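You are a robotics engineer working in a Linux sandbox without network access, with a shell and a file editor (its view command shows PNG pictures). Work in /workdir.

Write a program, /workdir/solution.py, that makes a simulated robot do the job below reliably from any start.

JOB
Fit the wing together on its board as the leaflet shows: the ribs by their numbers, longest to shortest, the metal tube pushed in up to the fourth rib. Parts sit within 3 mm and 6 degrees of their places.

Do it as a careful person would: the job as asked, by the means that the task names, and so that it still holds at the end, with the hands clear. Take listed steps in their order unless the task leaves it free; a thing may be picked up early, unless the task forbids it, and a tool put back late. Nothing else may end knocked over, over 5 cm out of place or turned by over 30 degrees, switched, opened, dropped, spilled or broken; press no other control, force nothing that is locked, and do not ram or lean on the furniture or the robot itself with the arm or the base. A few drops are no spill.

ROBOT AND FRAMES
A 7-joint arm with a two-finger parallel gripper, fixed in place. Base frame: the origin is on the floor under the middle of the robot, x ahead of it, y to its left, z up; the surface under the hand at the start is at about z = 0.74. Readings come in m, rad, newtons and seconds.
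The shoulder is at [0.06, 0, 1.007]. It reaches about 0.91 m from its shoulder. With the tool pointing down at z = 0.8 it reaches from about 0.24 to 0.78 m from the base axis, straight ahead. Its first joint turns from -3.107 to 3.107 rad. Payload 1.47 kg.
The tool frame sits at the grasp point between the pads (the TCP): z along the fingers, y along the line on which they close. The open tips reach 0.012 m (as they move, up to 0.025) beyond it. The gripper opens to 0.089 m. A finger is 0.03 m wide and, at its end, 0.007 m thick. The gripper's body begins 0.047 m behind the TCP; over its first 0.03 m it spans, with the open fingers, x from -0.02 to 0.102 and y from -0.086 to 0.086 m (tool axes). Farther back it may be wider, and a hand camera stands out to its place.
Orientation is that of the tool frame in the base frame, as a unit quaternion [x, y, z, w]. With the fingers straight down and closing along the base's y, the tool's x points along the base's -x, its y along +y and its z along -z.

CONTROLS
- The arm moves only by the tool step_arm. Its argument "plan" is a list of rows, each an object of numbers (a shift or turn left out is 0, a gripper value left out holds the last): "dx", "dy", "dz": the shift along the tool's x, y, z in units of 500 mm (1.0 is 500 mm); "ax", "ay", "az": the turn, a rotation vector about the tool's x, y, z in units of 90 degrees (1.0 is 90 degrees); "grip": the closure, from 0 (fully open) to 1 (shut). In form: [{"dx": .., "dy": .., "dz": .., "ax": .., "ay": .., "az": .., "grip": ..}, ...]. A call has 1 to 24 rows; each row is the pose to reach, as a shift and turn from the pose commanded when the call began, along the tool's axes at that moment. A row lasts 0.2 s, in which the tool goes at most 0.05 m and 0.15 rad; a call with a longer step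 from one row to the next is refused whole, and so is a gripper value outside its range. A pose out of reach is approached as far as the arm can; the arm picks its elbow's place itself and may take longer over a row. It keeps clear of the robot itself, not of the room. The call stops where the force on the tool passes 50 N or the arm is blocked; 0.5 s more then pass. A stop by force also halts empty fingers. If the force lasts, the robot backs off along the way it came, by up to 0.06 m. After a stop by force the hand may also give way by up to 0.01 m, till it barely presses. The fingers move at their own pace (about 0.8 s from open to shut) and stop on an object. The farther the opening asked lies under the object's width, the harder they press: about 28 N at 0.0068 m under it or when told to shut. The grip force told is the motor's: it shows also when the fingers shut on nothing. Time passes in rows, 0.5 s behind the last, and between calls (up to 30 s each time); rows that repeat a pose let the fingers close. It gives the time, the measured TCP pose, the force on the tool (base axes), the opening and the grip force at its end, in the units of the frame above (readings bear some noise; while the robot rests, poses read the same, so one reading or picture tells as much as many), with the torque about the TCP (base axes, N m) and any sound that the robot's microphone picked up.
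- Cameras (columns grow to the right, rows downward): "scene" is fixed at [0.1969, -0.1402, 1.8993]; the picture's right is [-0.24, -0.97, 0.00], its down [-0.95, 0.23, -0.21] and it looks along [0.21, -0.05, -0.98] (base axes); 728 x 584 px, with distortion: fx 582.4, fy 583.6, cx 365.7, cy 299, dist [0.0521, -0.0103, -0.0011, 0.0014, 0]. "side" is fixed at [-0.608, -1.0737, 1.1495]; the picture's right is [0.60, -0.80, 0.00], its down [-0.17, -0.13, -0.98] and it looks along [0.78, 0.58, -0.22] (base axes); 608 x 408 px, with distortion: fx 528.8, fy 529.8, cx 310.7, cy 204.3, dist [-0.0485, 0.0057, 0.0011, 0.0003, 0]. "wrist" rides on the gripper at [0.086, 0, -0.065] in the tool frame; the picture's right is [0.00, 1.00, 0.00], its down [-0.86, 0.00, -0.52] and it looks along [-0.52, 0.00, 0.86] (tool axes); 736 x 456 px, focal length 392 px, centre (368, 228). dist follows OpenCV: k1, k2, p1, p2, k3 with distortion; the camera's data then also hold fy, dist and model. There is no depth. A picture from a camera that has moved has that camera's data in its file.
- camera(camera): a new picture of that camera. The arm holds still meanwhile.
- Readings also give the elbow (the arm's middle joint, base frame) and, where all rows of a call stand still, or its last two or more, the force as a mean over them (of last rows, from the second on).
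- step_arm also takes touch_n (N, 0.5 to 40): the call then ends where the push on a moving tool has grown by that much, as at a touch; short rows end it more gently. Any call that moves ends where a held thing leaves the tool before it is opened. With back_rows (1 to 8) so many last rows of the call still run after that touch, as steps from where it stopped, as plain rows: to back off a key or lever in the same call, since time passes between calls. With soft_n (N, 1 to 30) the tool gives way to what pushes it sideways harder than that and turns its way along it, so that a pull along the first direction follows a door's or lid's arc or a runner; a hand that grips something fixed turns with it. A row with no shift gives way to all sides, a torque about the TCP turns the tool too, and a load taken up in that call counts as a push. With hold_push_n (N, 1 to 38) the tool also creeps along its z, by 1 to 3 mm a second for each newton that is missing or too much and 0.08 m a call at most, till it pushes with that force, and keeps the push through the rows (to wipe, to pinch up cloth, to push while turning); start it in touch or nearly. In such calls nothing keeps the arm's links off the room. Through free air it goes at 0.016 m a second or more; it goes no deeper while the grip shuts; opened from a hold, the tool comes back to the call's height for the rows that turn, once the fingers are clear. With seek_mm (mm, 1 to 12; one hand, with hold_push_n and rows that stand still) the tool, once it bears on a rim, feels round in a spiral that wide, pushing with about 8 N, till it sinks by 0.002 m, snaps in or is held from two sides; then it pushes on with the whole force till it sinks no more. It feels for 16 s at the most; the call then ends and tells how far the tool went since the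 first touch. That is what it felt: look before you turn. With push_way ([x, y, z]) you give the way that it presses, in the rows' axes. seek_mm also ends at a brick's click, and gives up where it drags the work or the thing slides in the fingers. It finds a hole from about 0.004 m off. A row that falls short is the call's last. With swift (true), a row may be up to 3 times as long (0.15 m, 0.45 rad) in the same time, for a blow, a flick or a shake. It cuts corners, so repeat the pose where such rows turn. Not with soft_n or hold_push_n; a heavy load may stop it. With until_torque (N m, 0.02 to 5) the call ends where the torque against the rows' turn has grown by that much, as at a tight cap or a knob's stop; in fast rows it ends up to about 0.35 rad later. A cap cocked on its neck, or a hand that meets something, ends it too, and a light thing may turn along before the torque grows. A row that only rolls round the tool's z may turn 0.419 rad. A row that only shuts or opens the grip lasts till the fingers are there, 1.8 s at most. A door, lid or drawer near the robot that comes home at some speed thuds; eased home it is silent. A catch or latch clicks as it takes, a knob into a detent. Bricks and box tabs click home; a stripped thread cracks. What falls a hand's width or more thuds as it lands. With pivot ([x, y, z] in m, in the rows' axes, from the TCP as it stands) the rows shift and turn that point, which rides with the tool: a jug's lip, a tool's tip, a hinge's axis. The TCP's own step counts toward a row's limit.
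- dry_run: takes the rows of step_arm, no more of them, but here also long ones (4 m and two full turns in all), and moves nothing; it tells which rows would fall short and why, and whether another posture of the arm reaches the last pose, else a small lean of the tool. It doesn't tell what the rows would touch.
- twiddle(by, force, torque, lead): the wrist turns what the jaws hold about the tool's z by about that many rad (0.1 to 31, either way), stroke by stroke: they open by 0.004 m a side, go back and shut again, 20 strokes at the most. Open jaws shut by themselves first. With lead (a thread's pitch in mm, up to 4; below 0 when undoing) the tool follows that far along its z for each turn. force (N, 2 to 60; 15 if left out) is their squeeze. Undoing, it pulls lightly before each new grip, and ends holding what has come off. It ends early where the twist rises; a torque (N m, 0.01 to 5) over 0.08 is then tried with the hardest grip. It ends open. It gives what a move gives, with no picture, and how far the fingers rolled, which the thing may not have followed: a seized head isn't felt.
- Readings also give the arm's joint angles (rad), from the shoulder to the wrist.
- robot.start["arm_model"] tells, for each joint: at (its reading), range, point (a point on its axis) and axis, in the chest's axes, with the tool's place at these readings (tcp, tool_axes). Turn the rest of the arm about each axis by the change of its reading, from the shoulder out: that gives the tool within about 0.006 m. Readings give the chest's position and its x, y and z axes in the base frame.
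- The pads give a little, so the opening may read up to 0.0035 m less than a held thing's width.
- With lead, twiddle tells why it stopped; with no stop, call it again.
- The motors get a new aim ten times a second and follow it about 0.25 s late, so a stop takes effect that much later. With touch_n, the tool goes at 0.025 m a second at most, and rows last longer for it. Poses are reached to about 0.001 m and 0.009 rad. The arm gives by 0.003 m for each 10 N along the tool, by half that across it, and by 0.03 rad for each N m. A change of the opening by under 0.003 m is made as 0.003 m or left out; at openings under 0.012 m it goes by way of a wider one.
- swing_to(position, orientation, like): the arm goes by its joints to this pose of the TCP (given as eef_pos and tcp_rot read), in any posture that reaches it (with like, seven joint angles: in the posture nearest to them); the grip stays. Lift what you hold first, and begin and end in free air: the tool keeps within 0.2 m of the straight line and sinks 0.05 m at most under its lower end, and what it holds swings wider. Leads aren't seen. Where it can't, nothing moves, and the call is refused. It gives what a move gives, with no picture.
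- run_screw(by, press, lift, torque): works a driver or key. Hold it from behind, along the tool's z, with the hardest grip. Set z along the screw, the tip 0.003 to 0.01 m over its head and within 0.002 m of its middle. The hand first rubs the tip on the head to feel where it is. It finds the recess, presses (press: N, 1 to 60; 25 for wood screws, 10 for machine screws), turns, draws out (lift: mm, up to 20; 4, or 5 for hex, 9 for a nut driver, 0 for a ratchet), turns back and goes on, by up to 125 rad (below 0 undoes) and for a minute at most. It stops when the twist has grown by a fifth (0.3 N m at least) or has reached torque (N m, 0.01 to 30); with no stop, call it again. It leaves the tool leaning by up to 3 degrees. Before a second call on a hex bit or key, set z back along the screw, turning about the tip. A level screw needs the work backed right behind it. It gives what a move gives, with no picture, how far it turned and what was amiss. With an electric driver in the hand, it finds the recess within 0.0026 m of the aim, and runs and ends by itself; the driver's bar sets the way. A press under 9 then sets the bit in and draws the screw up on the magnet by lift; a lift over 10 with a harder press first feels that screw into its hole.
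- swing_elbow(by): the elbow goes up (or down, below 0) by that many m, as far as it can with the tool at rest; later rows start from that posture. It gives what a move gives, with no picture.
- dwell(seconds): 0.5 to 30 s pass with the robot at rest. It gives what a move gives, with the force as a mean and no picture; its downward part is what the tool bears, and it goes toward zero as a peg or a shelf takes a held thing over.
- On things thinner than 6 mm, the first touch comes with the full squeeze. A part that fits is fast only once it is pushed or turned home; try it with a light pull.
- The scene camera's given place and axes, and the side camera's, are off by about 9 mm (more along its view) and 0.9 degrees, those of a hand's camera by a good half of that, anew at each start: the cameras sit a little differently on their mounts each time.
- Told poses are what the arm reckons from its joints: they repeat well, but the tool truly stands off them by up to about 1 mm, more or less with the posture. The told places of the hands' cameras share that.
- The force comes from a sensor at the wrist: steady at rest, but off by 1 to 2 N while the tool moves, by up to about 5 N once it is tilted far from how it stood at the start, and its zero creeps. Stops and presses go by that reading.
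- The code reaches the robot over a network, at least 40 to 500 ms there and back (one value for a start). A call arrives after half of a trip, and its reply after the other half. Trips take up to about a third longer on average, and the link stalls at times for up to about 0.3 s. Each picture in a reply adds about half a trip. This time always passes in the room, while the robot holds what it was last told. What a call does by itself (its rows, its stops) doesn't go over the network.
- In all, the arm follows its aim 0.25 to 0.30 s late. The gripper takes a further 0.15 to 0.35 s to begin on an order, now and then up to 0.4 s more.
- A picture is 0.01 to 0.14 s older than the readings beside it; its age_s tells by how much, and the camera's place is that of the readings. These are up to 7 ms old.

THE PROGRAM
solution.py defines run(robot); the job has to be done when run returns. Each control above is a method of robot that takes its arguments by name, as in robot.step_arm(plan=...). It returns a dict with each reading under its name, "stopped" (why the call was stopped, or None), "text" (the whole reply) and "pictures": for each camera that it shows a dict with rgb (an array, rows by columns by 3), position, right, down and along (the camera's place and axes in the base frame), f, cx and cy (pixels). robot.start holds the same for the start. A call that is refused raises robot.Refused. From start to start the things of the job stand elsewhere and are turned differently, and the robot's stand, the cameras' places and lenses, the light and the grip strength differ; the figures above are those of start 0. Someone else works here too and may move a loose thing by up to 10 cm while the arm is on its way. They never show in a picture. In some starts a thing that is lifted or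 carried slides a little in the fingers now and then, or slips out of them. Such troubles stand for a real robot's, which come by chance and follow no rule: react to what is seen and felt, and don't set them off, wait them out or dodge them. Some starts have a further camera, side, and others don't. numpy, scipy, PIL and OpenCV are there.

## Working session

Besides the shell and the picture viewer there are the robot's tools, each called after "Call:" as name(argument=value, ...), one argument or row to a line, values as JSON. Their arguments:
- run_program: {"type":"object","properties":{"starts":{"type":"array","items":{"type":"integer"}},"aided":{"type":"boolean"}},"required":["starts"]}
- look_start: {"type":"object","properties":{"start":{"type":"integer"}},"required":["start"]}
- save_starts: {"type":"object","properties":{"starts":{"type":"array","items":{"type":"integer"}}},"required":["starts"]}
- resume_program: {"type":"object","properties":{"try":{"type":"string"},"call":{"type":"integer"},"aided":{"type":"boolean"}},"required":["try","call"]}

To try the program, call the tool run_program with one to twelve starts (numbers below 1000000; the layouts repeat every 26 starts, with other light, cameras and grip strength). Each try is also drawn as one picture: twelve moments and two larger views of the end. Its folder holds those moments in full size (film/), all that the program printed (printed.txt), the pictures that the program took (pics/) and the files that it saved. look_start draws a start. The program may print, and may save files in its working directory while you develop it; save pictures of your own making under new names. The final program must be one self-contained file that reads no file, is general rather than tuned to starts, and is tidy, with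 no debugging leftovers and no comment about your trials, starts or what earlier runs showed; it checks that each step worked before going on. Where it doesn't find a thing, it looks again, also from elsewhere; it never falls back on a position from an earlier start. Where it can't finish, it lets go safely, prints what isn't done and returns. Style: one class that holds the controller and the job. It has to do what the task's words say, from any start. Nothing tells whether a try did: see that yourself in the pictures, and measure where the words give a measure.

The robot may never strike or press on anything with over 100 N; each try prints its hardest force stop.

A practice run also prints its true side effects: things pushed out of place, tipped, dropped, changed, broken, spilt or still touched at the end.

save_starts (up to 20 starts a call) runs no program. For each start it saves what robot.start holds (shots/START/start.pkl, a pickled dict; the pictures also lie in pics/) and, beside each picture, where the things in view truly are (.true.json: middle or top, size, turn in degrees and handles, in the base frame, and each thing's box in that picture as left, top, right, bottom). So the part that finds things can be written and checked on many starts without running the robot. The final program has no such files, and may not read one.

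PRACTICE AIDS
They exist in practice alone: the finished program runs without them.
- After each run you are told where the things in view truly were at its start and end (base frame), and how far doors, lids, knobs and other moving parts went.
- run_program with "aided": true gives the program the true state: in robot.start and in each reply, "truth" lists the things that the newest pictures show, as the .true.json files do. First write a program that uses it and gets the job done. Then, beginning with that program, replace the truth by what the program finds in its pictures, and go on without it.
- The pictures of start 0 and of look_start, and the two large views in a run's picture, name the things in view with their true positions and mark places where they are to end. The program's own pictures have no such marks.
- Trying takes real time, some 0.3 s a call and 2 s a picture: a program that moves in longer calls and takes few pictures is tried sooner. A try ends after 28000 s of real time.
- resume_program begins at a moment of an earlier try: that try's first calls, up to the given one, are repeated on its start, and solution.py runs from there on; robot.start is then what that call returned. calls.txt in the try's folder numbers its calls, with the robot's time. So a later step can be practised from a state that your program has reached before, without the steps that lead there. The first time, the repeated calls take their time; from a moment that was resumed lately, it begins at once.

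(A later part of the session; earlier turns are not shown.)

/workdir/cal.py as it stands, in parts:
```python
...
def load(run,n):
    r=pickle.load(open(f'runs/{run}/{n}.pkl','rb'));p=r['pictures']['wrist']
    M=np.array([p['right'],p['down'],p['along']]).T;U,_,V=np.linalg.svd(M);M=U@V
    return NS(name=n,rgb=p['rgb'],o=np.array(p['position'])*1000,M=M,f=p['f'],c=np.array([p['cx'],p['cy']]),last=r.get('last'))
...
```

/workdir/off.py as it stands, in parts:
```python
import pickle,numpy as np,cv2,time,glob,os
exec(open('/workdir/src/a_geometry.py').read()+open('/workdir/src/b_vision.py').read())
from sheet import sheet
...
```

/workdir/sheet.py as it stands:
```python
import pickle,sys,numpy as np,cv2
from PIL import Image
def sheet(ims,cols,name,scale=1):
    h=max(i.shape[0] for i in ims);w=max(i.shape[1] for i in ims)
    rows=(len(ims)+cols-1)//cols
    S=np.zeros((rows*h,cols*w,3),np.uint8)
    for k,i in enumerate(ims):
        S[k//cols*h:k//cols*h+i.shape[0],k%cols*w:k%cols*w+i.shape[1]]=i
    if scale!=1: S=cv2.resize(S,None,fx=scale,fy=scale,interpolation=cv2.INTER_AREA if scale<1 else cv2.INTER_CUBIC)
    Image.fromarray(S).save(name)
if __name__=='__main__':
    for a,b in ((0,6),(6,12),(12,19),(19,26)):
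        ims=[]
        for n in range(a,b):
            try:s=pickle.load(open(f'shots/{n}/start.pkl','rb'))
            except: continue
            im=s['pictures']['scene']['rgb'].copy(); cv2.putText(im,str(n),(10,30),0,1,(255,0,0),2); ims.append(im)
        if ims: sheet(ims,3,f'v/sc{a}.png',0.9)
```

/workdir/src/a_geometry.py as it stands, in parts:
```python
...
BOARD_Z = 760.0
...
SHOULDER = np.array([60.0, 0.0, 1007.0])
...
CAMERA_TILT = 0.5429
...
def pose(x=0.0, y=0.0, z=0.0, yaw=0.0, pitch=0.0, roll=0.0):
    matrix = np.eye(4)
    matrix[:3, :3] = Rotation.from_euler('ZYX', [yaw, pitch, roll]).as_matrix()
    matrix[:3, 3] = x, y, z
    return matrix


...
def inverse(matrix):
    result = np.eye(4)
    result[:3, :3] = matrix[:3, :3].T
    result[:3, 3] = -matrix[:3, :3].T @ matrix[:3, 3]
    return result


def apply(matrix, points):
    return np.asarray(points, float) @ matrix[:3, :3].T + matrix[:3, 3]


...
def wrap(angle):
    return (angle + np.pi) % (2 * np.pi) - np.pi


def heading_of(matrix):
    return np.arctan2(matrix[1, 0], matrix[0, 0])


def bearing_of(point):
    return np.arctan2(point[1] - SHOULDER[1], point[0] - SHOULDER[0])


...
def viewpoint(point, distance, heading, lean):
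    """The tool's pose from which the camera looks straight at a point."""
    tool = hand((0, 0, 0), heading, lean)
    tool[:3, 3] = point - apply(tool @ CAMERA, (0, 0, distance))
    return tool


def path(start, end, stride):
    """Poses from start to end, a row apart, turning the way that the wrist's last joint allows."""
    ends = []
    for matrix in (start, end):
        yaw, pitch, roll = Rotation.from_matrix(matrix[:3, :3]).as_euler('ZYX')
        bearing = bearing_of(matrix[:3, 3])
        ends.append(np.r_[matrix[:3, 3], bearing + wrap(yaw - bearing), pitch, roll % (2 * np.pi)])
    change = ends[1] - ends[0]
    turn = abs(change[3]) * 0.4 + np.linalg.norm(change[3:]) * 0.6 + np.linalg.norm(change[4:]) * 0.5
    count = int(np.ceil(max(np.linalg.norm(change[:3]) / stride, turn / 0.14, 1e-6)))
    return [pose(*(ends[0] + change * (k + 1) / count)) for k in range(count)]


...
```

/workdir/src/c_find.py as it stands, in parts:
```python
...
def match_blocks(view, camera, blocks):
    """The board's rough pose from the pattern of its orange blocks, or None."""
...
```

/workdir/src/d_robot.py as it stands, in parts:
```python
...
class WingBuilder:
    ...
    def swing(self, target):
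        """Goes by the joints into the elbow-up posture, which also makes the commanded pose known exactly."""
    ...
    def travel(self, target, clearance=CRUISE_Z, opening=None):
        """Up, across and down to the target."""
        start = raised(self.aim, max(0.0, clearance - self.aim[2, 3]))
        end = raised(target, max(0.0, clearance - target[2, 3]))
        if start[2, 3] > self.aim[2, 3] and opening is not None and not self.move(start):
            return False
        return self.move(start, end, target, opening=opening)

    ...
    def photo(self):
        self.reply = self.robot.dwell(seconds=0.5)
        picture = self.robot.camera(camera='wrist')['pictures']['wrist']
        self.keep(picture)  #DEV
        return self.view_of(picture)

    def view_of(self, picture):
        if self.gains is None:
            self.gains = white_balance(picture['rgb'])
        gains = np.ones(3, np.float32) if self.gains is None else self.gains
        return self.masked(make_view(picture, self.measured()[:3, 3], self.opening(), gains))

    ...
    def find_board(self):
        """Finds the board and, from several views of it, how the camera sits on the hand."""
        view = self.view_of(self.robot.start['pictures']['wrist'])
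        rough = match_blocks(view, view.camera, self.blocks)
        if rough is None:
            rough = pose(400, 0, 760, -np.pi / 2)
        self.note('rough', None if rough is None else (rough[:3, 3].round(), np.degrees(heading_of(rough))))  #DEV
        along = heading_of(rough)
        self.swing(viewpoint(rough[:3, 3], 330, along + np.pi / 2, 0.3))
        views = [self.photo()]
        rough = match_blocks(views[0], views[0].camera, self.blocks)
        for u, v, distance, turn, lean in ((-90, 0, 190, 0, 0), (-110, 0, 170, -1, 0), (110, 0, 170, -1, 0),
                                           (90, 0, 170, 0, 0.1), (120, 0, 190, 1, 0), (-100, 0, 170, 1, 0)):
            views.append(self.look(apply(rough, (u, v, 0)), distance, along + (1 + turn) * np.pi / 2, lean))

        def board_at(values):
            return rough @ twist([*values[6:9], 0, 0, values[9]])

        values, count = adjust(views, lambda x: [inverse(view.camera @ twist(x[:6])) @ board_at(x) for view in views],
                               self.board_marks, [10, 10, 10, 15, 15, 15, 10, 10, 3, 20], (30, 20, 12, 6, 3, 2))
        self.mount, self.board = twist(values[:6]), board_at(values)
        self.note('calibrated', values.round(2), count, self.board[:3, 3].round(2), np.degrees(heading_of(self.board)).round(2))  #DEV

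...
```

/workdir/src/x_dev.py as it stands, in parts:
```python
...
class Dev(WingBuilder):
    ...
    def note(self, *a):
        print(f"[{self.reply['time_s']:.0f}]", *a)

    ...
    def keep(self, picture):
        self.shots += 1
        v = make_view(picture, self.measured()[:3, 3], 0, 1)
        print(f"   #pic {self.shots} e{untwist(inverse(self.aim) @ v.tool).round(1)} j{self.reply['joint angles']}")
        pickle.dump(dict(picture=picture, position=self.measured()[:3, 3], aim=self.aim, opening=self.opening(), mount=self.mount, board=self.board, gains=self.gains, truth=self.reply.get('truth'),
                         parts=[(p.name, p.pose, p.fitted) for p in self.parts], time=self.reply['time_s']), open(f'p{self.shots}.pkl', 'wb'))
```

View /workdir/v/a.png

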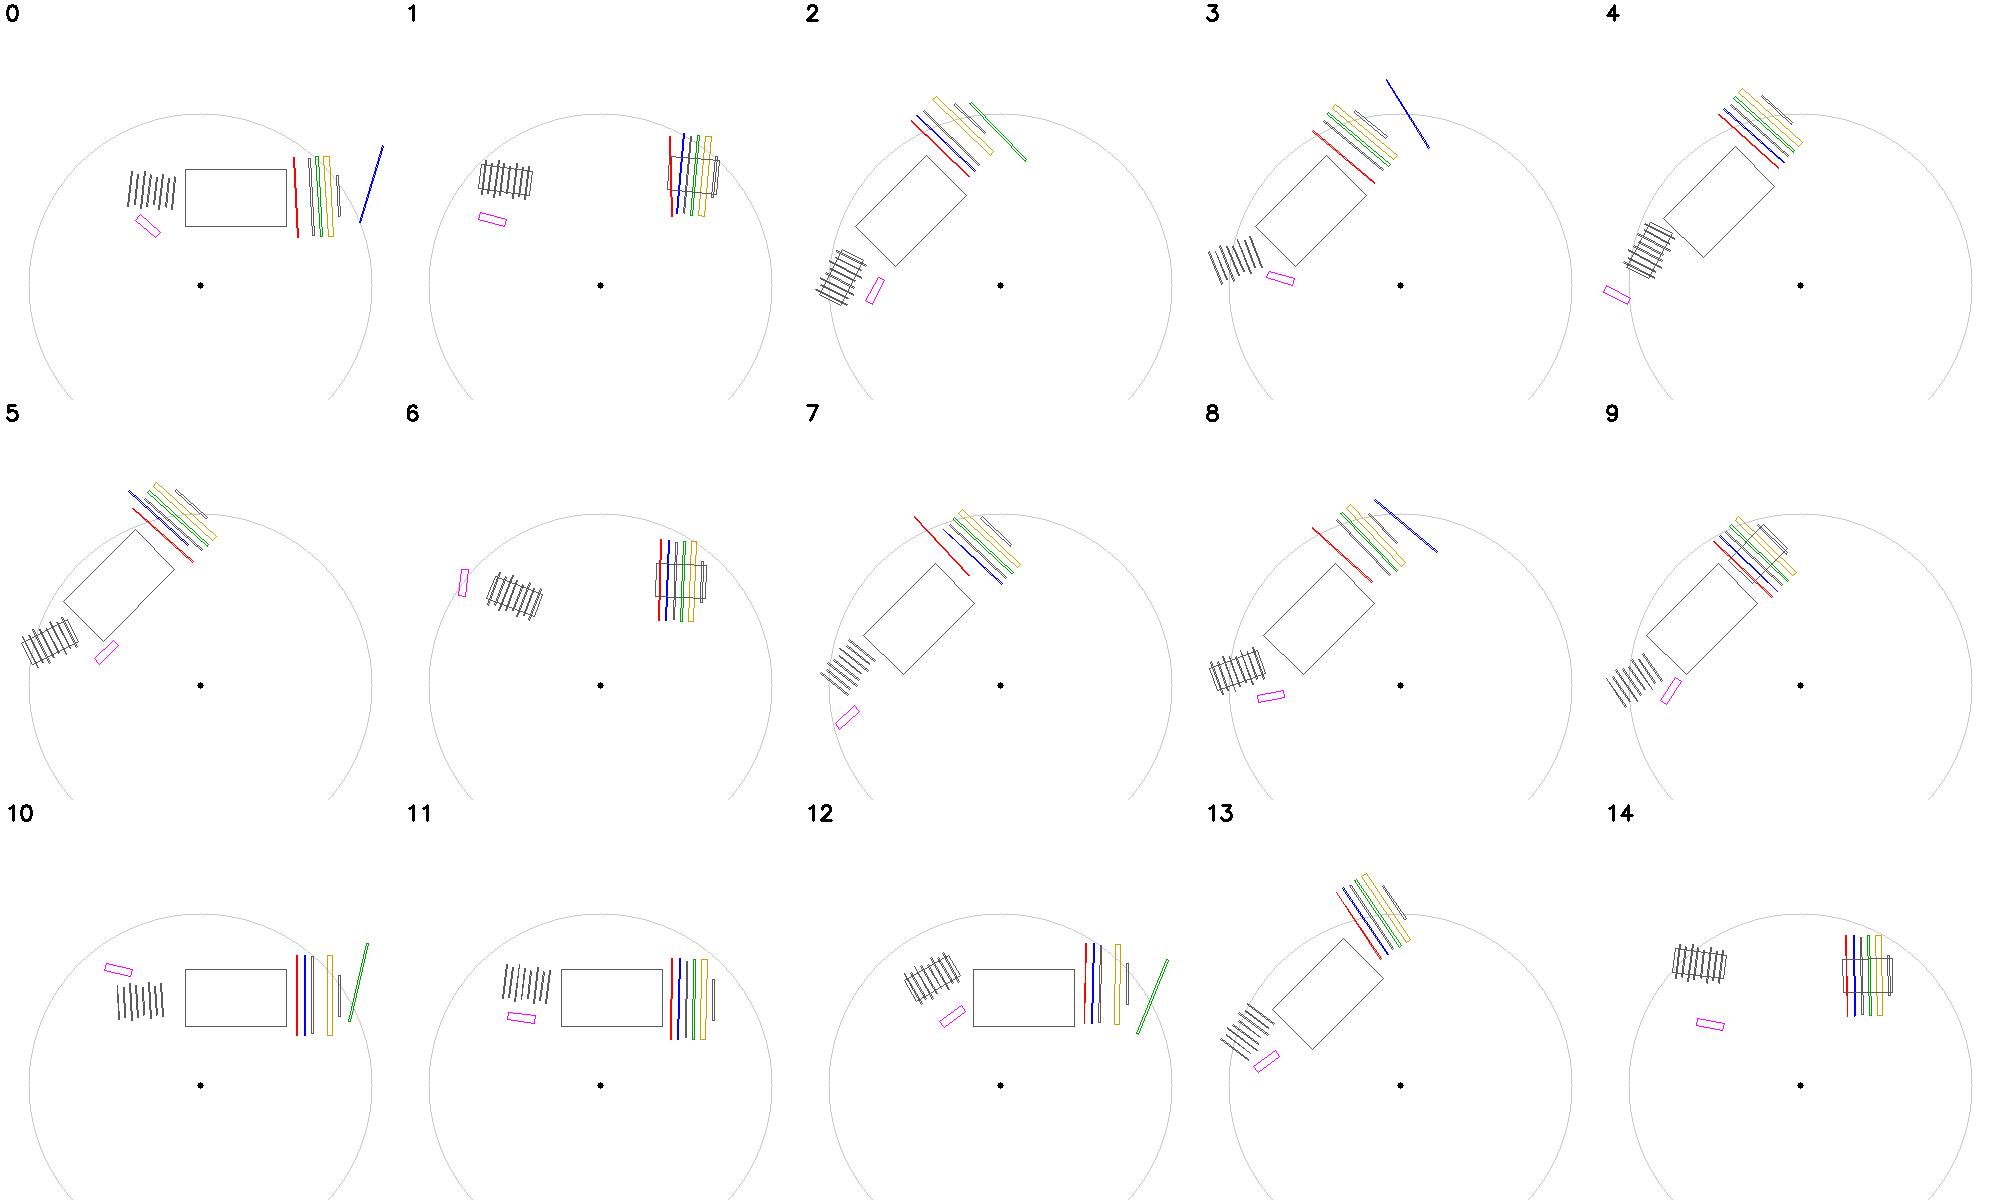

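View /workdir/v/b.png

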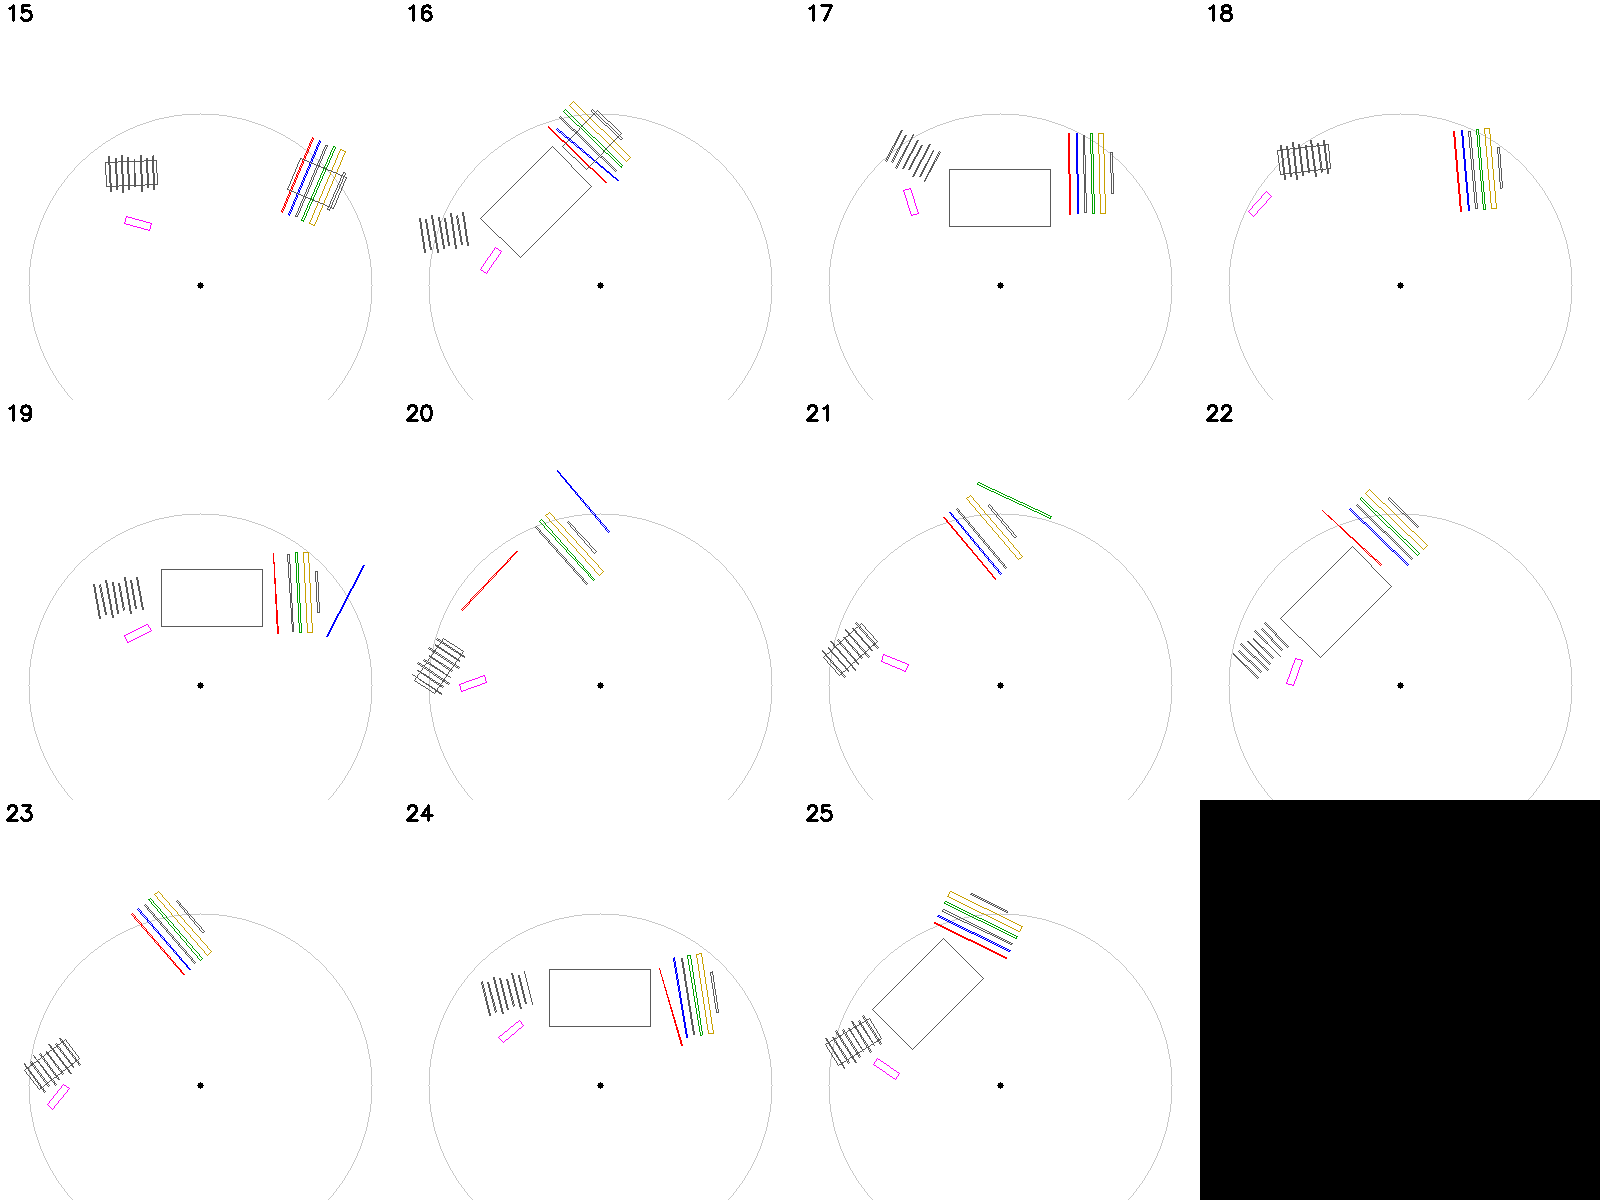

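```bash
cd /workdir; python3 - <<'E'
import pickle,cv2,numpy as np
from sheet import sheet
ims=[]
for n in (0,4,7,8,20,22,21,24,13):
    s=pickle.load(open(f'shots/{n}/start.pkl','rb'))
    im=s['pictures']['scene']['rgb'].copy(); cv2.putText(im,str(n),(10,30),0,1,(255,0,0),2); ims.append(im)
sheet(ims,3,'v/a.png',0.85)
E
```

```text
(no output)
```

View /workdir/v/a.png

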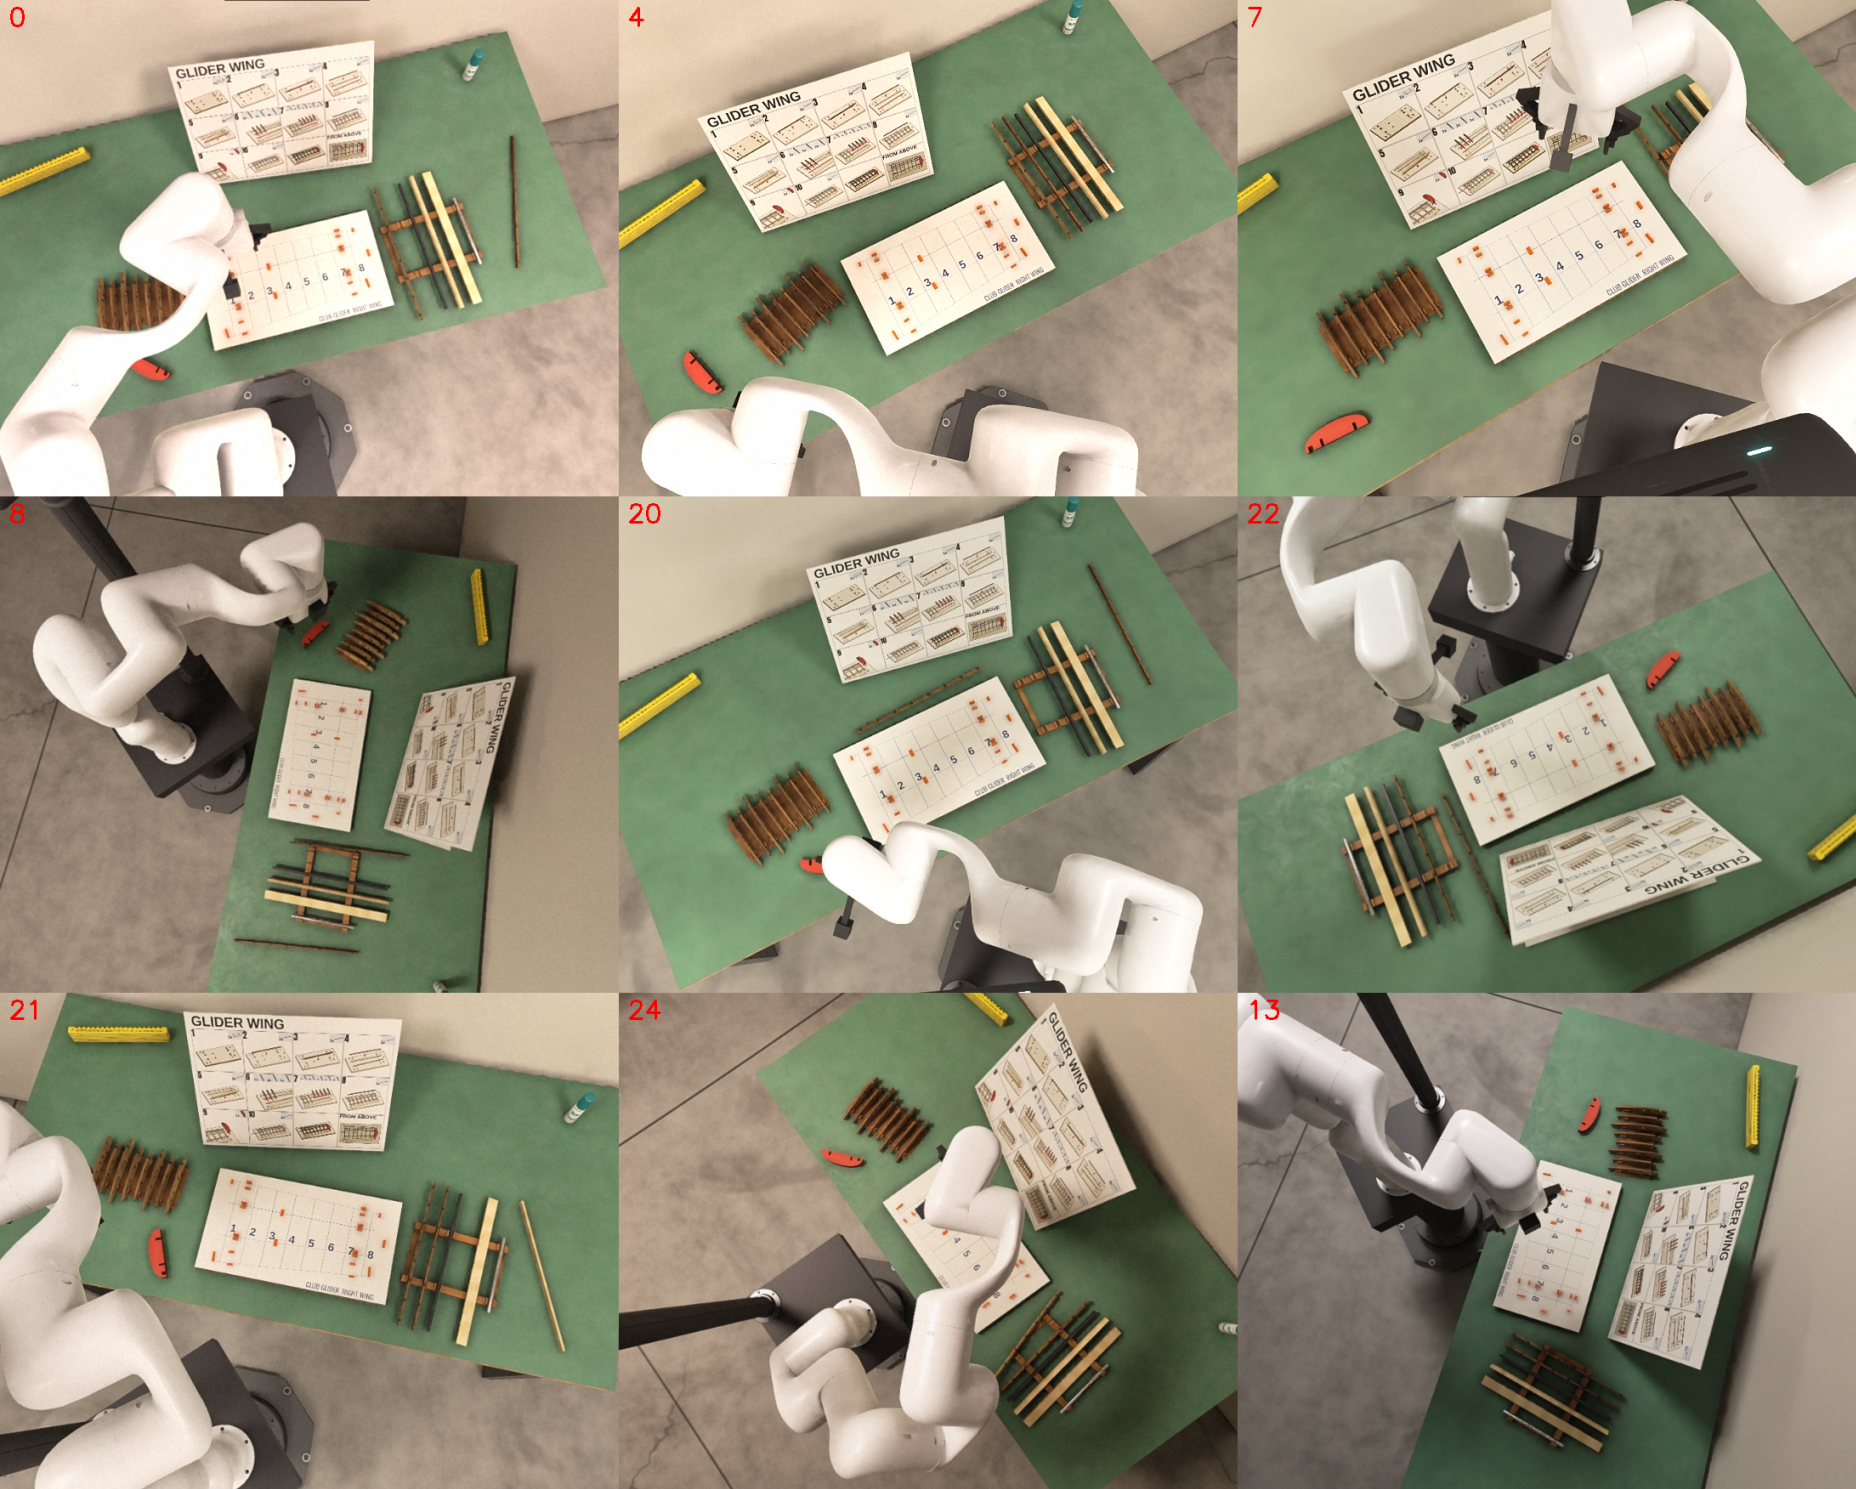

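```bash
cd /workdir; python3 - <<'E'
import pickle,numpy as np
np.set_printoptions(suppress=True,precision=4)
s=pickle.load(open('shots/0/start.pkl','rb'));m=s['arm_model']
print(m)
E
cat runs/009_start11/calls.txt | head -30; grep -n "joints allow" runs/009_start11/*.txt | head -3; ls runs/009_start11 | head -5; ls runs/009_start11/film
```

```text
{'at': [-1.63625, -0.88017, 1.11125, 2.12302, 0.76341, 1.52786, 2.37347], 'range': [[-3.05433, 3.05433], [-2.02458, 2.05949], [-3.05433, 3.05433], [-0.05236, 3.15905], [-3.05433, 3.05433], [-1.65806, 3.10669], [-3.05433, 3.05433]], 'point': [[0.06, 0.0, 0.0], [0.06, 0.0, 0.0], [0.0748, 0.2254, 0.1867], [0.1208, 0.2075, 0.2046], [0.406, 0.0069, 0.2458], [0.406, 0.0069, 0.2458], [0.4607, -0.0459, 0.1488]], 'axis': [[0.0, 0.0, 1.0], [0.9979, -0.0654, 0.0], [0.0504, 0.7692, 0.6371], [0.48, 0.5407, -0.6908], [0.7192, -0.6935, -0.0431], [0.6941, 0.7199, -0.0002], [-0.0003, 0.0, -1.0]], 'slides': [False, False, False, False, False, False, False], 'tcp': [0.4606, -0.0459, -0.001], 'tool_axes': [[-1.0, -0.0008, 0.0003], [-0.0008, 1.0, 0.0], [-0.0003, 0.0, -1.0]]}
1 4.9 s swing_to
2 6.0 s dwell
3 6.1 s camera
4 8.6 s step_arm
5 9.7 s dwell
6 9.8 s camera
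7 13.3 s step_arm
8 14.5 s dwell
9 14.6 s camera
10 16.7 s step_arm
11 17.8 s dwell
12 17.9 s camera
13 21.4 s step_arm
14 22.6 s dwell
15 22.7 s camera
16 26.2 s step_arm
17 27.3 s dwell
18 27.4 s camera
19 29.5 s step_arm
20 30.7 s dwell
21 30.8 s camera
22 31.8 s camera
23 32.7 s step_arm
24 35.5 s step_arm
25 36.6 s dwell
26 36.7 s camera
27 41.0 s step_arm
28 42.8 s swing_to
29 43.9 s dwell
30 44.0 s camera
calls.txt
film
film.png
p1.pkl
p10.pkl
00_0s.png
01_41s.png
02_73s.png
03_98s.png
04_133s.png
05_180s.png
06_234s.png
07_289s.png
08_373s.png
09_427s.png
10_476s.png
11_550s.png
```

```bash
cd /workdir; python3 - <<'E'
import re
s=open('src/a_geometry.py').read()
s=s.replace('''def path(start, end, stride):''','''def strain(tool):
    """How hard a pose is for the arm: 0 when easy, over 1 at the end of its reach or of its wrist's turn."""
    wrist = apply(tool, (0, 0, -247)) - SHOULDER
    axial = wrist @ tool[:3, 2]
    stretch = np.hypot(axial, np.sqrt(wrist @ wrist - axial ** 2) - 76)
    turn = abs(wrap(heading_of(tool) - bearing_of(tool[:3, 3])))
    return max(0.0, (stretch - 600) / 40, (230 - stretch) / 40, (turn - 2.3) / 0.6) ** 2


def path(start, end, stride):''')
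open('src/a_geometry.py','w').write(s)
E
cat > src/y_survey.py <<'E'


class Survey(Dev):
    HAND = np.array([(0, 0, 25), (115, 25, -60), (115, -25, -60), (115, 0, -110), (0, 60, -60), (0, -60, -60), (0, 0, -150), (0, 0, -300)])

    def intrusion(self, points):
        u, v, z = apply(inverse(self.board), points).T
        return max(0.0, np.min([270 - abs(u), v - 220 - 0.25 * z, 260 - z], 0).max())

    def choose(self, options):
        return min(options, key=lambda o: o[0] + 3 * strain(o[1]) + self.intrusion(apply(o[1], self.HAND)) / 5)[1]

    def overhead(self, point, distance):
        b = bearing_of(point)
        return self.choose([(abs(lean - CAMERA_TILT) * 2 + abs(turn), viewpoint(point, distance, b + turn, lean)) for lean in (0.2, 0.35, CAMERA_TILT, 0.7, 0.9) for turn in (0, 0.4, -0.4)])

    def truth(self, part):
        for t in self.known:
            name = {'joiner tube': 'tube', 'wing tip block': 'tip block'}.get(t['name'], t['name']); yaw = np.radians(t['yaw'])
            if name == 'plywood rib': name = 'rib %d' % round((156 - t['size'][1] * 1000) / 6 + 1); yaw += np.pi / 2
            if name == 'tip block': yaw += np.pi / 2
            if name == part.name:
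                return pose(t['centre'][0] * 1000, t['centre'][1] * 1000, t['centre'][2] * 1000 - part.height / 2, yaw)

    def snap(self, tool, tag):
        self.note('TAG', self.shots + 1, tag, 'strain', round(strain(tool), 2))
        self.travel(tool, 900)
        picture = None
        self.reply = self.robot.dwell(seconds=0.5)
        r = self.robot.camera(camera='wrist')
        self.reply['truth'] = r.get('truth'); self.keep(r['pictures']['wrist'])
        self.known = list(r.get('truth') or []) + self.known
        if self.shots == 8: print(r.keys(), r['text'][:400], {k: v for k, v in r['pictures']['wrist'].items() if k != 'rgb'})

    def work(self):
        self.known = list(self.robot.start['truth'])
        self.find_board()
        for u, v in ((-420, 0), (0, 60), (430, 40)):
            self.snap(self.overhead(apply(self.board, (u, v, -10)), 430), 'wide')
        for part in self.parts[:4] + [self.parts[12], self.parts[14]]:
            T = self.truth(part)
            if T is None: self.note('no truth', part.name); continue
            mid = apply(T, (0, 0, part.height / 2))
            opts = [(c + 0.2 * abs(wrap(h - heading_of(self.aim))), viewpoint(mid, 230 if part.kind != 'tube' else 190, h, lean)) for h in heading_of(T) + np.array([1, -1]) * np.pi / 2 for c, lean in ((0, -0.1), (0.3, 0.05), (0.8, 0.2), (1.5, 1.05))]
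            self.snap(self.choose(opts), part.name)
        R = [self.truth(p) for p in self.parts[4:12]]; R = [r for r in R if r is not None]
        if R:
            mid = np.mean([r[:3, 3] for r in R], 0)
            self.snap(self.choose([(abs(lean - CAMERA_TILT) * 2, viewpoint(mid, 240, heading_of(R[0]), lean)) for lean in (0.3, CAMERA_TILT, 0.7)]), 'rack')
        T = self.truth(self.parts[13])
        if T is not None: self.snap(self.overhead(T[:3, 3], 220), 'tip')


def run(robot):
    try:
        Survey(robot).work()
    except Exception:
        import traceback; traceback.print_exc()
    print('end')
E
python3 - <<'E'
s=open('/workdir/src/d_robot.py').read()
a=s.index("        view = self.view_of(self.robot.start['pictures']['wrist'])"); b=s.index("        for u, v, distance, turn, lean in")
s=s[:a]+'''        view = self.view_of(self.robot.start['pictures']['wrist'])
        rough = match_blocks(view, view.camera, self.blocks)
        for bearing in (0.35, -0.3, 0.9, -0.9, 0.0, 1.5, -1.5):
            if rough is None:
                self.swing(viewpoint(apply(pose(*SHOULDER[:2], BOARD_Z, bearing), (420, 0, 0)), 380, bearing, 0.3))
                view = self.photo()
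                rough = match_blocks(view, view.camera, self.blocks)
            if rough is not None:
                self.swing(viewpoint(rough[:3, 3], 330, heading_of(rough) + np.pi / 2, 0.3))
                view = self.photo()
                rough = match_blocks(view, view.camera, self.blocks)
            if rough is not None:
                break
        self.note('rough', None if rough is None else (rough[:3, 3].round(), np.degrees(heading_of(rough))))  #DEV
        along, views = heading_of(rough), [view]
'''+s[b:]
open('/workdir/src/d_robot.py','w').write(s)
E
cat src/a_geometry.py src/b_vision.py src/c_find.py src/d_robot.py src/x_dev.py src/y_survey.py > solution.py; python3 -c "import solution"
```

```text
(no output)
```

Call:
run_program(
  starts=[0,1,4,5,8,13,20,21,22,24,32,16],
  aided=true,
)

```text
start 0: the program ran to its end; ended at 79 s after 54 calls; force stops 0; side effects: none; picture: runs/010_start0/film.png
truly, at the start (base frame, m): main spar middle [0.425, -0.402, 0.759], turned 3.0 degrees; rear spar middle [0.482, -0.715, 0.746], turned -17.0 degrees; leading edge middle [0.43, -0.496, 0.759], turned 3.0 degrees; trailing edge middle [0.432, -0.536, 0.756], turned 3.0 degrees; carbon spar middle [0.428, -0.464, 0.756], turned 3.0 degrees; joiner tube middle [0.435, -0.577, 0.756], turned 3.0 degrees; plywood rib middle [0.458, 0.239, 0.757], turned -96.0 degrees; plywood rib middle [0.45, 0.161, 0.757], turned -96.0 degrees; plywood rib middle [0.463, 0.291, 0.756], turned -96.0 degrees; plywood rib middle [0.445, 0.11, 0.756], turned -96.0 degrees; plywood rib middle [0.455, 0.213, 0.756], turned -96.0 degrees; plywood rib middle [0.461, 0.265, 0.755], turned -96.0 degrees; plywood rib middle [0.447, 0.135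, 0.755], turned -96.0 degrees; plywood rib middle [0.453, 0.187, 0.754], turned -96.0 degrees; wing tip block middle [0.309, 0.217, 0.748], turned 139.0 degrees; building board middle [0.425, -0.15, 0.753], turned -90.0 degrees
truly, at the end (base frame, m): main spar middle [0.425, -0.402, 0.759], turned 3.0 degrees; rear spar middle [0.482, -0.715, 0.746], turned -17.0 degrees; leading edge middle [0.43, -0.496, 0.759], turned 3.0 degrees; trailing edge middle [0.432, -0.536, 0.756], turned 3.0 degrees; carbon spar middle [0.428, -0.464, 0.756], turned 3.0 degrees; joiner tube middle [0.435, -0.577, 0.756], turned 3.0 degrees; plywood rib middle [0.458, 0.239, 0.757], turned -96.0 degrees; plywood rib middle [0.45, 0.161, 0.757], turned -96.0 degrees; plywood rib middle [0.463, 0.291, 0.756], turned -96.0 degrees; plywood rib middle [0.445, 0.11, 0.756], turned -96.0 degrees; plywood rib middle [0.455, 0.213, 0.756], turned -96.0 degrees; plywood rib middle [0.461, 0.265, 0.755], turned -96.0 degrees; plywood rib middle [0.447, 0.135, 0.755], turned -96.0 degrees; plywood rib middle [0.453, 0.187, 0.754], turned -96.0 degrees; wing tip block middle [0.309, 0.217, 0.748], turned 139.0 degrees; rib rack middle [0.454, 0.2, 0.745], turned -96.0 degrees
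.8 at [ 447.1 -136.6 1079.1] h-19 e[ 0.1 -0.4 -0.  -1.4 -2.4 -1.9] F[-0.3, 0.1, 0.4] M[-0.01, -0.02, 0.0] o88.8 g0.1  
   #pic 9 e[ 0.  -0.6 -0.1  0.1 -5.  -2.5] j[-0.506, -0.642, 0.141, 2.491, 0.145, 0.754, -0.112]
[42] TAG 10 wide strain 0.0
   ~45.2 at [ 442.2 -547.2 1079.1] h-55 e[-0.4  0.1  0.5  0.2  0.7 -0.3] F[-0.5, -0.2, 0.1] M[0.03, -0.06, 0.04] o88.8 g0.0  
   #pic 10 e[-0.6 -0.4  0.1  0.2  0.5 -0.8] j[-0.798, 0.257, -0.187, 1.618, 0.073, 0.728, -0.045]
[46] TAG 11 main spar strain 0.0
   ~49.2 at [ 427.4 -447.8  887. ] h-87 e[-1.7 -0.1 -0.1 -0.3  0.9 -1.4] F[-0.2, 0.4, -0.1] M[-0.05, -0.03, 0.0] o88.8 g0.1  
   #pic 11 e[-0.5  0.1 -0.2 -0.9 -0.3  0.6] j[-0.77, 0.504, -0.166, 1.583, 0.148, 1.147, 0.532]
[50] TAG 12 rear spar strain 0.0
   ~54.1 at [ 510.7 -621.2  840.1] h-107 e[-0.6 -0.  -0.8 -3.1 -2.6 -1.8] F[-0.5, -0.2, -0.8] M[-0.08, -0.02, 0.06] o88.8 g0.0  
   #pic 12 e[-0.4  0.2 -0.7 -3.5 -4.3 -1.6] j[-0.3, 1.173, -0.803, 1.223, -0.492, 0.609, 1.688]
[55] TAG 13 leading edge strain 0.0
   ~58.8 at [ 431.4 -522.2  892.4] h-87 e[-0.5  0.3 -0.4  0.1 -0.5  0. ] F[-0.3, -0.2, 0.2] M[0.02, -0.04, 0.0] o88.8 g0.1  
   #pic 13 e[-0.5  0.3 -0.2 -1.9 -2.7  0.2] j[-0.822, 0.623, -0.168, 1.405, 0.079, 1.082, 0.527]
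[60] TAG 14 trailing edge strain 0.0
   ~61.2 at [ 433.4 -562.2  889.4] h-87 e[-0.4  0.7 -0.2 -2.6 -3.4 -0.1] F[-0.3, -0.3, -0.3] M[0.03, -0.05, -0.01] o88.8 g0.1  
   #pic 14 e[-0.6  0.4 -0.6 -1.7 -2.9  0.4] j[-0.873, 0.768, -0.168, 1.171, 0.098, 1.169, 0.492]
[62] TAG 15 carbon spar strain 0.0
   ~64.7 at [ 430.4 -509.8  884. ] h-87 e[-0.6  0.3  0.1 -0.2 -1.9 -1.4] F[0.2, -0.1, 0.2] M[0.01, 0.02, 0.01] o88.8 g0.0  
   #pic 15 e[-0.6  0.3  0.2 -0.2 -2.7  0.5] j[-0.895, 0.702, -0.099, 1.269, 0.122, 1.262, 0.503]
[66] TAG 16 tube strain 0.13
   ~67.8 at [ 435.4 -584.3  854.2] h-87 e[ 0.3  0.3 -0.5  1.5  1.   0. ] F[0.0, -0.5, -0.7] M[0.06, 0.01, 0.0] o88.8 g0.1  
   #pic 16 e[ 0.2  0.3 -0.4  2.1 -0.3 -0. ] j[-0.916, 0.89, -0.136, 1.061, 0.091, 1.152, 0.483]
[69] TAG 17 rack strain 0.0
   ~73.9 at [414.2 204.3 883.8] h-6 e[-0.1 -0.6 -0.5 -1.  -5.9  2.9] F[-0.6, 0.0, -0.1] M[-0.01, -0.1, 0.01] o88.8 g0.1  
   #pic 17 e[-0.1  0.  -0.3  1.6 -5.1  5.4] j[-0.236, -0.41, 0.895, 2.758, -0.213, 0.258, 0.986]
[75] TAG 18 tip strain 0.01
   ~77.8 at [311.  218.7 866.4] h41 e[ 0.  -0.3 -0.4 -1.8 -1.6  1.9] F[-0.1, 0.3, 0.3] M[-0.06, -0.02, 0.0] o88.8 g0.0  
   #pic 18 e[-0.1 -0.  -0.5 -0.9 -1.8  3.9] j[0.56, -0.45, 0.18, 2.843, 0.141, 0.548, -0.096]
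end

start 1: the program ran to its end; ended at 76 s after 54 calls; force stops 0; side effects: none; picture: runs/010_start1/film.png
truly, at the start (base frame, m): main spar middle [0.515, -0.296, 0.759], turned 1.0 degrees; rear spar middle [0.526, -0.335, 0.758], turned -5.0 degrees; leading edge middle [0.519, -0.397, 0.759], turned -5.0 degrees; trailing edge middle [0.516, -0.437, 0.756], turned -5.0 degrees; carbon spar middle [0.522, -0.365, 0.756], turned -5.0 degrees; joiner tube middle [0.512, -0.478, 0.756], turned -5.0 degrees; plywood rib middle [0.505, 0.432, 0.757], turned -97.0 degrees; plywood rib middle [0.496, 0.355, 0.757], turned -97.0 degrees; plywood rib middle [0.511, 0.484, 0.756], turned -97.0 degrees; plywood rib middle [0.489, 0.303, 0.756], turned -97.0 degrees; plywood rib middle [0.502, 0.407, 0.756], turned -97.0 degrees; plywood rib middle [0.508, 0.458, 0.755], turned -97.0 degrees; plywood rib middle [0.492, 0.329, 0.755], turned -97.0 degrees; plywood rib middle [0.499, 0.381, 0.754], turned -97.0 degrees; wing tip block middle [0.336, 0.447, 0.748], turned -15.0 degrees; strip rest middle [0.52, -0.389, 0.748], turned -95.0 degrees
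truly, at the end (base frame, m): main spar middle [0.515, -0.296, 0.759], turned 1.0 degrees; rear spar middle [0.526, -0.335, 0.758], turned -5.0 degrees; leading edge middle [0.519, -0.397, 0.759], turned -5.0 degrees; trailing edge middle [0.516, -0.437, 0.756], turned -5.0 degrees; carbon spar middle [0.522, -0.365, 0.756], turned -5.0 degrees; joiner tube middle [0.512, -0.478, 0.756], turned -5.0 degrees; plywood rib middle [0.505, 0.432, 0.757], turned -97.0 degrees; plywood rib middle [0.496, 0.355, 0.757], turned -97.0 degrees; plywood rib middle [0.511, 0.484, 0.756], turned -97.0 degrees; plywood rib middle [0.489, 0.303, 0.756], turned -97.0 degrees; plywood rib middle [0.502, 0.407, 0.756], turned -97.0 degrees; plywood rib middle [0.508, 0.458, 0.755], turned -97.0 degrees; plywood rib middle [0.492, 0.329, 0.755], turned -97.0 degrees; plywood rib middle [0.499, 0.381, 0.754], turned -97.0 degrees; wing tip block middle [0.336, 0.447, 0.748], turned -15.0 degrees; rib rack middle [0.5, 0.394, 0.745], turned -97.0 degrees
9 wide strain 0.0
   ~40.0 at [ 445.1   -0.3 1079.2] h-0 e[ 0.7 -0.1  0.1 -1.5 -2.5 -1.3] F[0.2, 0.2, -0.4] M[0.01, -0.02, -0.02] o88.7 g0.0  
   #pic 9 e[ 0.7 -0.   0.1 -1.9 -2.6 -1.5] j[-0.333, -0.764, 0.265, 2.541, 0.311, 0.819, -0.241]
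[41] TAG 10 wide strain 0.0
   ~44.2 at [ 437.5 -401.2 1079.2] h-47 e[-0.1  0.4  0.4 -4.2 -0.8  0.7] F[0.4, -0.2, 0.5] M[0.08, 0.06, -0.01] o88.7 g0.0  
   #pic 10 e[-0.6 -0.3  0.1 -4.  -1.3 -1.3] j[-0.785, -0.141, -0.028, 2.087, -0.014, 0.651, 0.01]
[45] TAG 11 main spar strain 0.0
   ~48.5 at [ 515.8 -341.8  887. ] h-89 e[-0.  -0.2 -0.3 -2.1  0.9 -2.3] F[0.1, 0.2, 0.3] M[-0.04, 0.01, 0.0] o88.7 g0.1  
   #pic 11 e[-0.2 -0.3 -0.1 -1.8  2.6 -3.4] j[-0.754, 0.454, 0.101, 1.66, 0.035, 1.091, 0.871]
[50] TAG 12 rear spar strain 0.0
   ~51.1 at [ 522.  -380.7  886. ] h-95 e[ 0.2  0.8 -0.5  2.7 -3.5  1.8] F[0.1, 0.0, 0.0] M[0.01, 0.01, 0.0] o88.7 g0.1  
   #pic 12 e[-0.6 -0.  -0.2  0.8 -2.2  0.9] j[-0.768, 0.552, 0.065, 1.511, 0.054, 1.14, 0.923]
[52] TAG 13 leading edge strain 0.0
   ~54.0 at [ 515.  -442.7  887. ] h-95 e[ 0.1 -0.1 -0.   1.3 -2.   1.9] F[0.2, 0.0, 0.1] M[-0.01, 0.03, 0.01] o88.7 g0.0  
   #pic 13 e[-0.2 -0.2 -0.1  0.5 -2.4  0.8] j[-0.822, 0.7, 0.035, 1.265, 0.059, 1.243, 0.845]
[55] TAG 14 trailing edge strain 0.0
   ~57.0 at [ 513.7 -463.1  889.4] h-95 e[-0.7  0.1  0.2  3.5 -0.6  1.9] F[-0.2, -0.1, -0.2] M[0.01, -0.03, 0.0] o88.7 g0.1  
   #pic 14 e[-0.7  0.1 -0.   1.8  0.3  2.2] j[-0.771, 0.653, -0.016, 1.354, -0.03, 1.1, 0.89]
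[58] TAG 15 carbon spar strain 0.0
   ~59.8 at [ 518.  -410.7  884. ] h-95 e[-1.   0.1  0.1  1.6  0.8  4.7] F[0.1, 0.5, 0.0] M[-0.05, 0.01, 0.01] o88.7 g0.1  
   #pic 15 e[-0.9 -0.   0.3  0.7 -0.8  2.9] j[-0.81, 0.616, 0.072, 1.414, 0.042, 1.173, 0.894]
[61] TAG 16 tube strain 0.0
   ~63.0 at [ 511.4 -485.2  854.2] h-95 e[-0.7  0.1  0.1 -0.7  1.   3.3] F[-0.1, 0.0, -0.2] M[0.01, -0.02, 0.01] o88.7 g0.0  
   #pic 16 e[-0.8  0.  -0.2 -0.5 -0.6  2.8] j[-0.806, 0.749, -0.003, 1.297, -0.038, 1.063, 0.871]
[64] TAG 17 rack strain 0.0
   ~69.8 at [460.5 398.5 883.8] h-7 e[-0.  -0.6 -0.4 -1.8  1.1  2. ] F[0.3, 0.5, 0.0] M[-0.03, 0.02, -0.03] o88.7 g0.1  
   #pic 17 e[-0.3 -0.6 -0.5 -1.   0.   2.3] j[0.178, 0.384, 0.808, 2.021, -1.075, 0.866, 1.78]
[71] TAG 18 tip strain 0.0
   ~74.6 at [315.  412.9 859.9] h58 e[ 0.8  0.5 -0.3 -0.3 -2.8  1.2] F[0.8, 0.2, -0.2] M[0.01, 0.09, 0.07] o88.7 g0.0  
   #pic 18 e[ 0.9  0.4 -0.   1.7 -3.7  1.6] j[0.382, 0.049, 0.567, 2.601, -0.342, -0.04, 0.271]
end

start 4: the program ran to its end; ended at 89 s after 56 calls; force stops 0; side effects: none; picture: runs/010_start4/film.png
truly, at the start (base frame, m): main spar middle [0.661, 0.213, 0.759], turned 48.0 degrees; rear spar middle [0.685, 0.192, 0.758], turned 48.0 degrees; leading edge middle [0.731, 0.149, 0.759], turned 48.0 degrees; trailing edge middle [0.761, 0.123, 0.756], turned 48.0 degrees; carbon spar middle [0.707, 0.17, 0.756], turned 48.0 degrees; joiner tube middle [0.792, 0.096, 0.756], turned 48.0 degrees; plywood rib middle [0.17, 0.645, 0.757], turned -28.0 degrees; plywood rib middle [0.239, 0.608, 0.757], turned -28.0 degrees; plywood rib middle [0.124, 0.67, 0.756], turned -28.0 degrees; plywood rib middle [0.285, 0.584, 0.756], turned -28.0 degrees;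 plywood rib middle [0.193, 0.633, 0.756], turned -28.0 degrees; plywood rib middle [0.147, 0.658, 0.755], turned -28.0 degrees; plywood rib middle [0.262, 0.596, 0.755], turned -28.0 degrees; plywood rib middle [0.216, 0.621, 0.754], turned -28.0 degrees; wing tip block middle [0.02, 0.763, 0.748], turned 153.0 degrees; rib rack middle [0.205, 0.627, 0.745], turned -28.0 degrees
truly, at the end (base frame, m): main spar middle [0.661, 0.213, 0.759], turned 48.0 degrees; rear spar middle [0.685, 0.192, 0.758], turned 48.0 degrees; leading edge middle [0.731, 0.149, 0.759], turned 48.0 degrees; trailing edge middle [0.761, 0.123, 0.756], turned 48.0 degrees; carbon spar middle [0.707, 0.17, 0.756], turned 48.0 degrees; joiner tube middle [0.792, 0.096, 0.756], turned 48.0 degrees; plywood rib middle [0.17, 0.645, 0.757], turned -28.0 degrees; plywood rib middle [0.239, 0.608, 0.757], turned -28.0 degrees; plywood rib middle [0.124, 0.67, 0.756], turned -28.0 degrees; plywood rib middle [0.285, 0.584, 0.756], turned -28.0 degrees; plywood rib middle [0.193, 0.633, 0.756], turned -28.0 degrees; plywood rib middle [0.147, 0.658, 0.755], turned -28.0 degrees; plywood rib middle [0.262, 0.596, 0.755], turned -28.0 degrees; plywood rib middle [0.216, 0.621, 0.754], turned -28.0 degrees; wing tip block middle [0.02, 0.763, 0.748], turned 153.0 degrees; rib rack middle [0.205, 0.627, 0.745], turned -28.0 degrees
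, -0.066]
[41] TAG 10 wide strain 0.0
   ~44.7 at [ 698.7   56.6 1080.4] h5 e[0.8 0.5 0.2 1.9 2.5 1.6] F[-0.6, 0.2, 0.2] M[-0.01, -0.05, -0.02] o88.8 g0.0  
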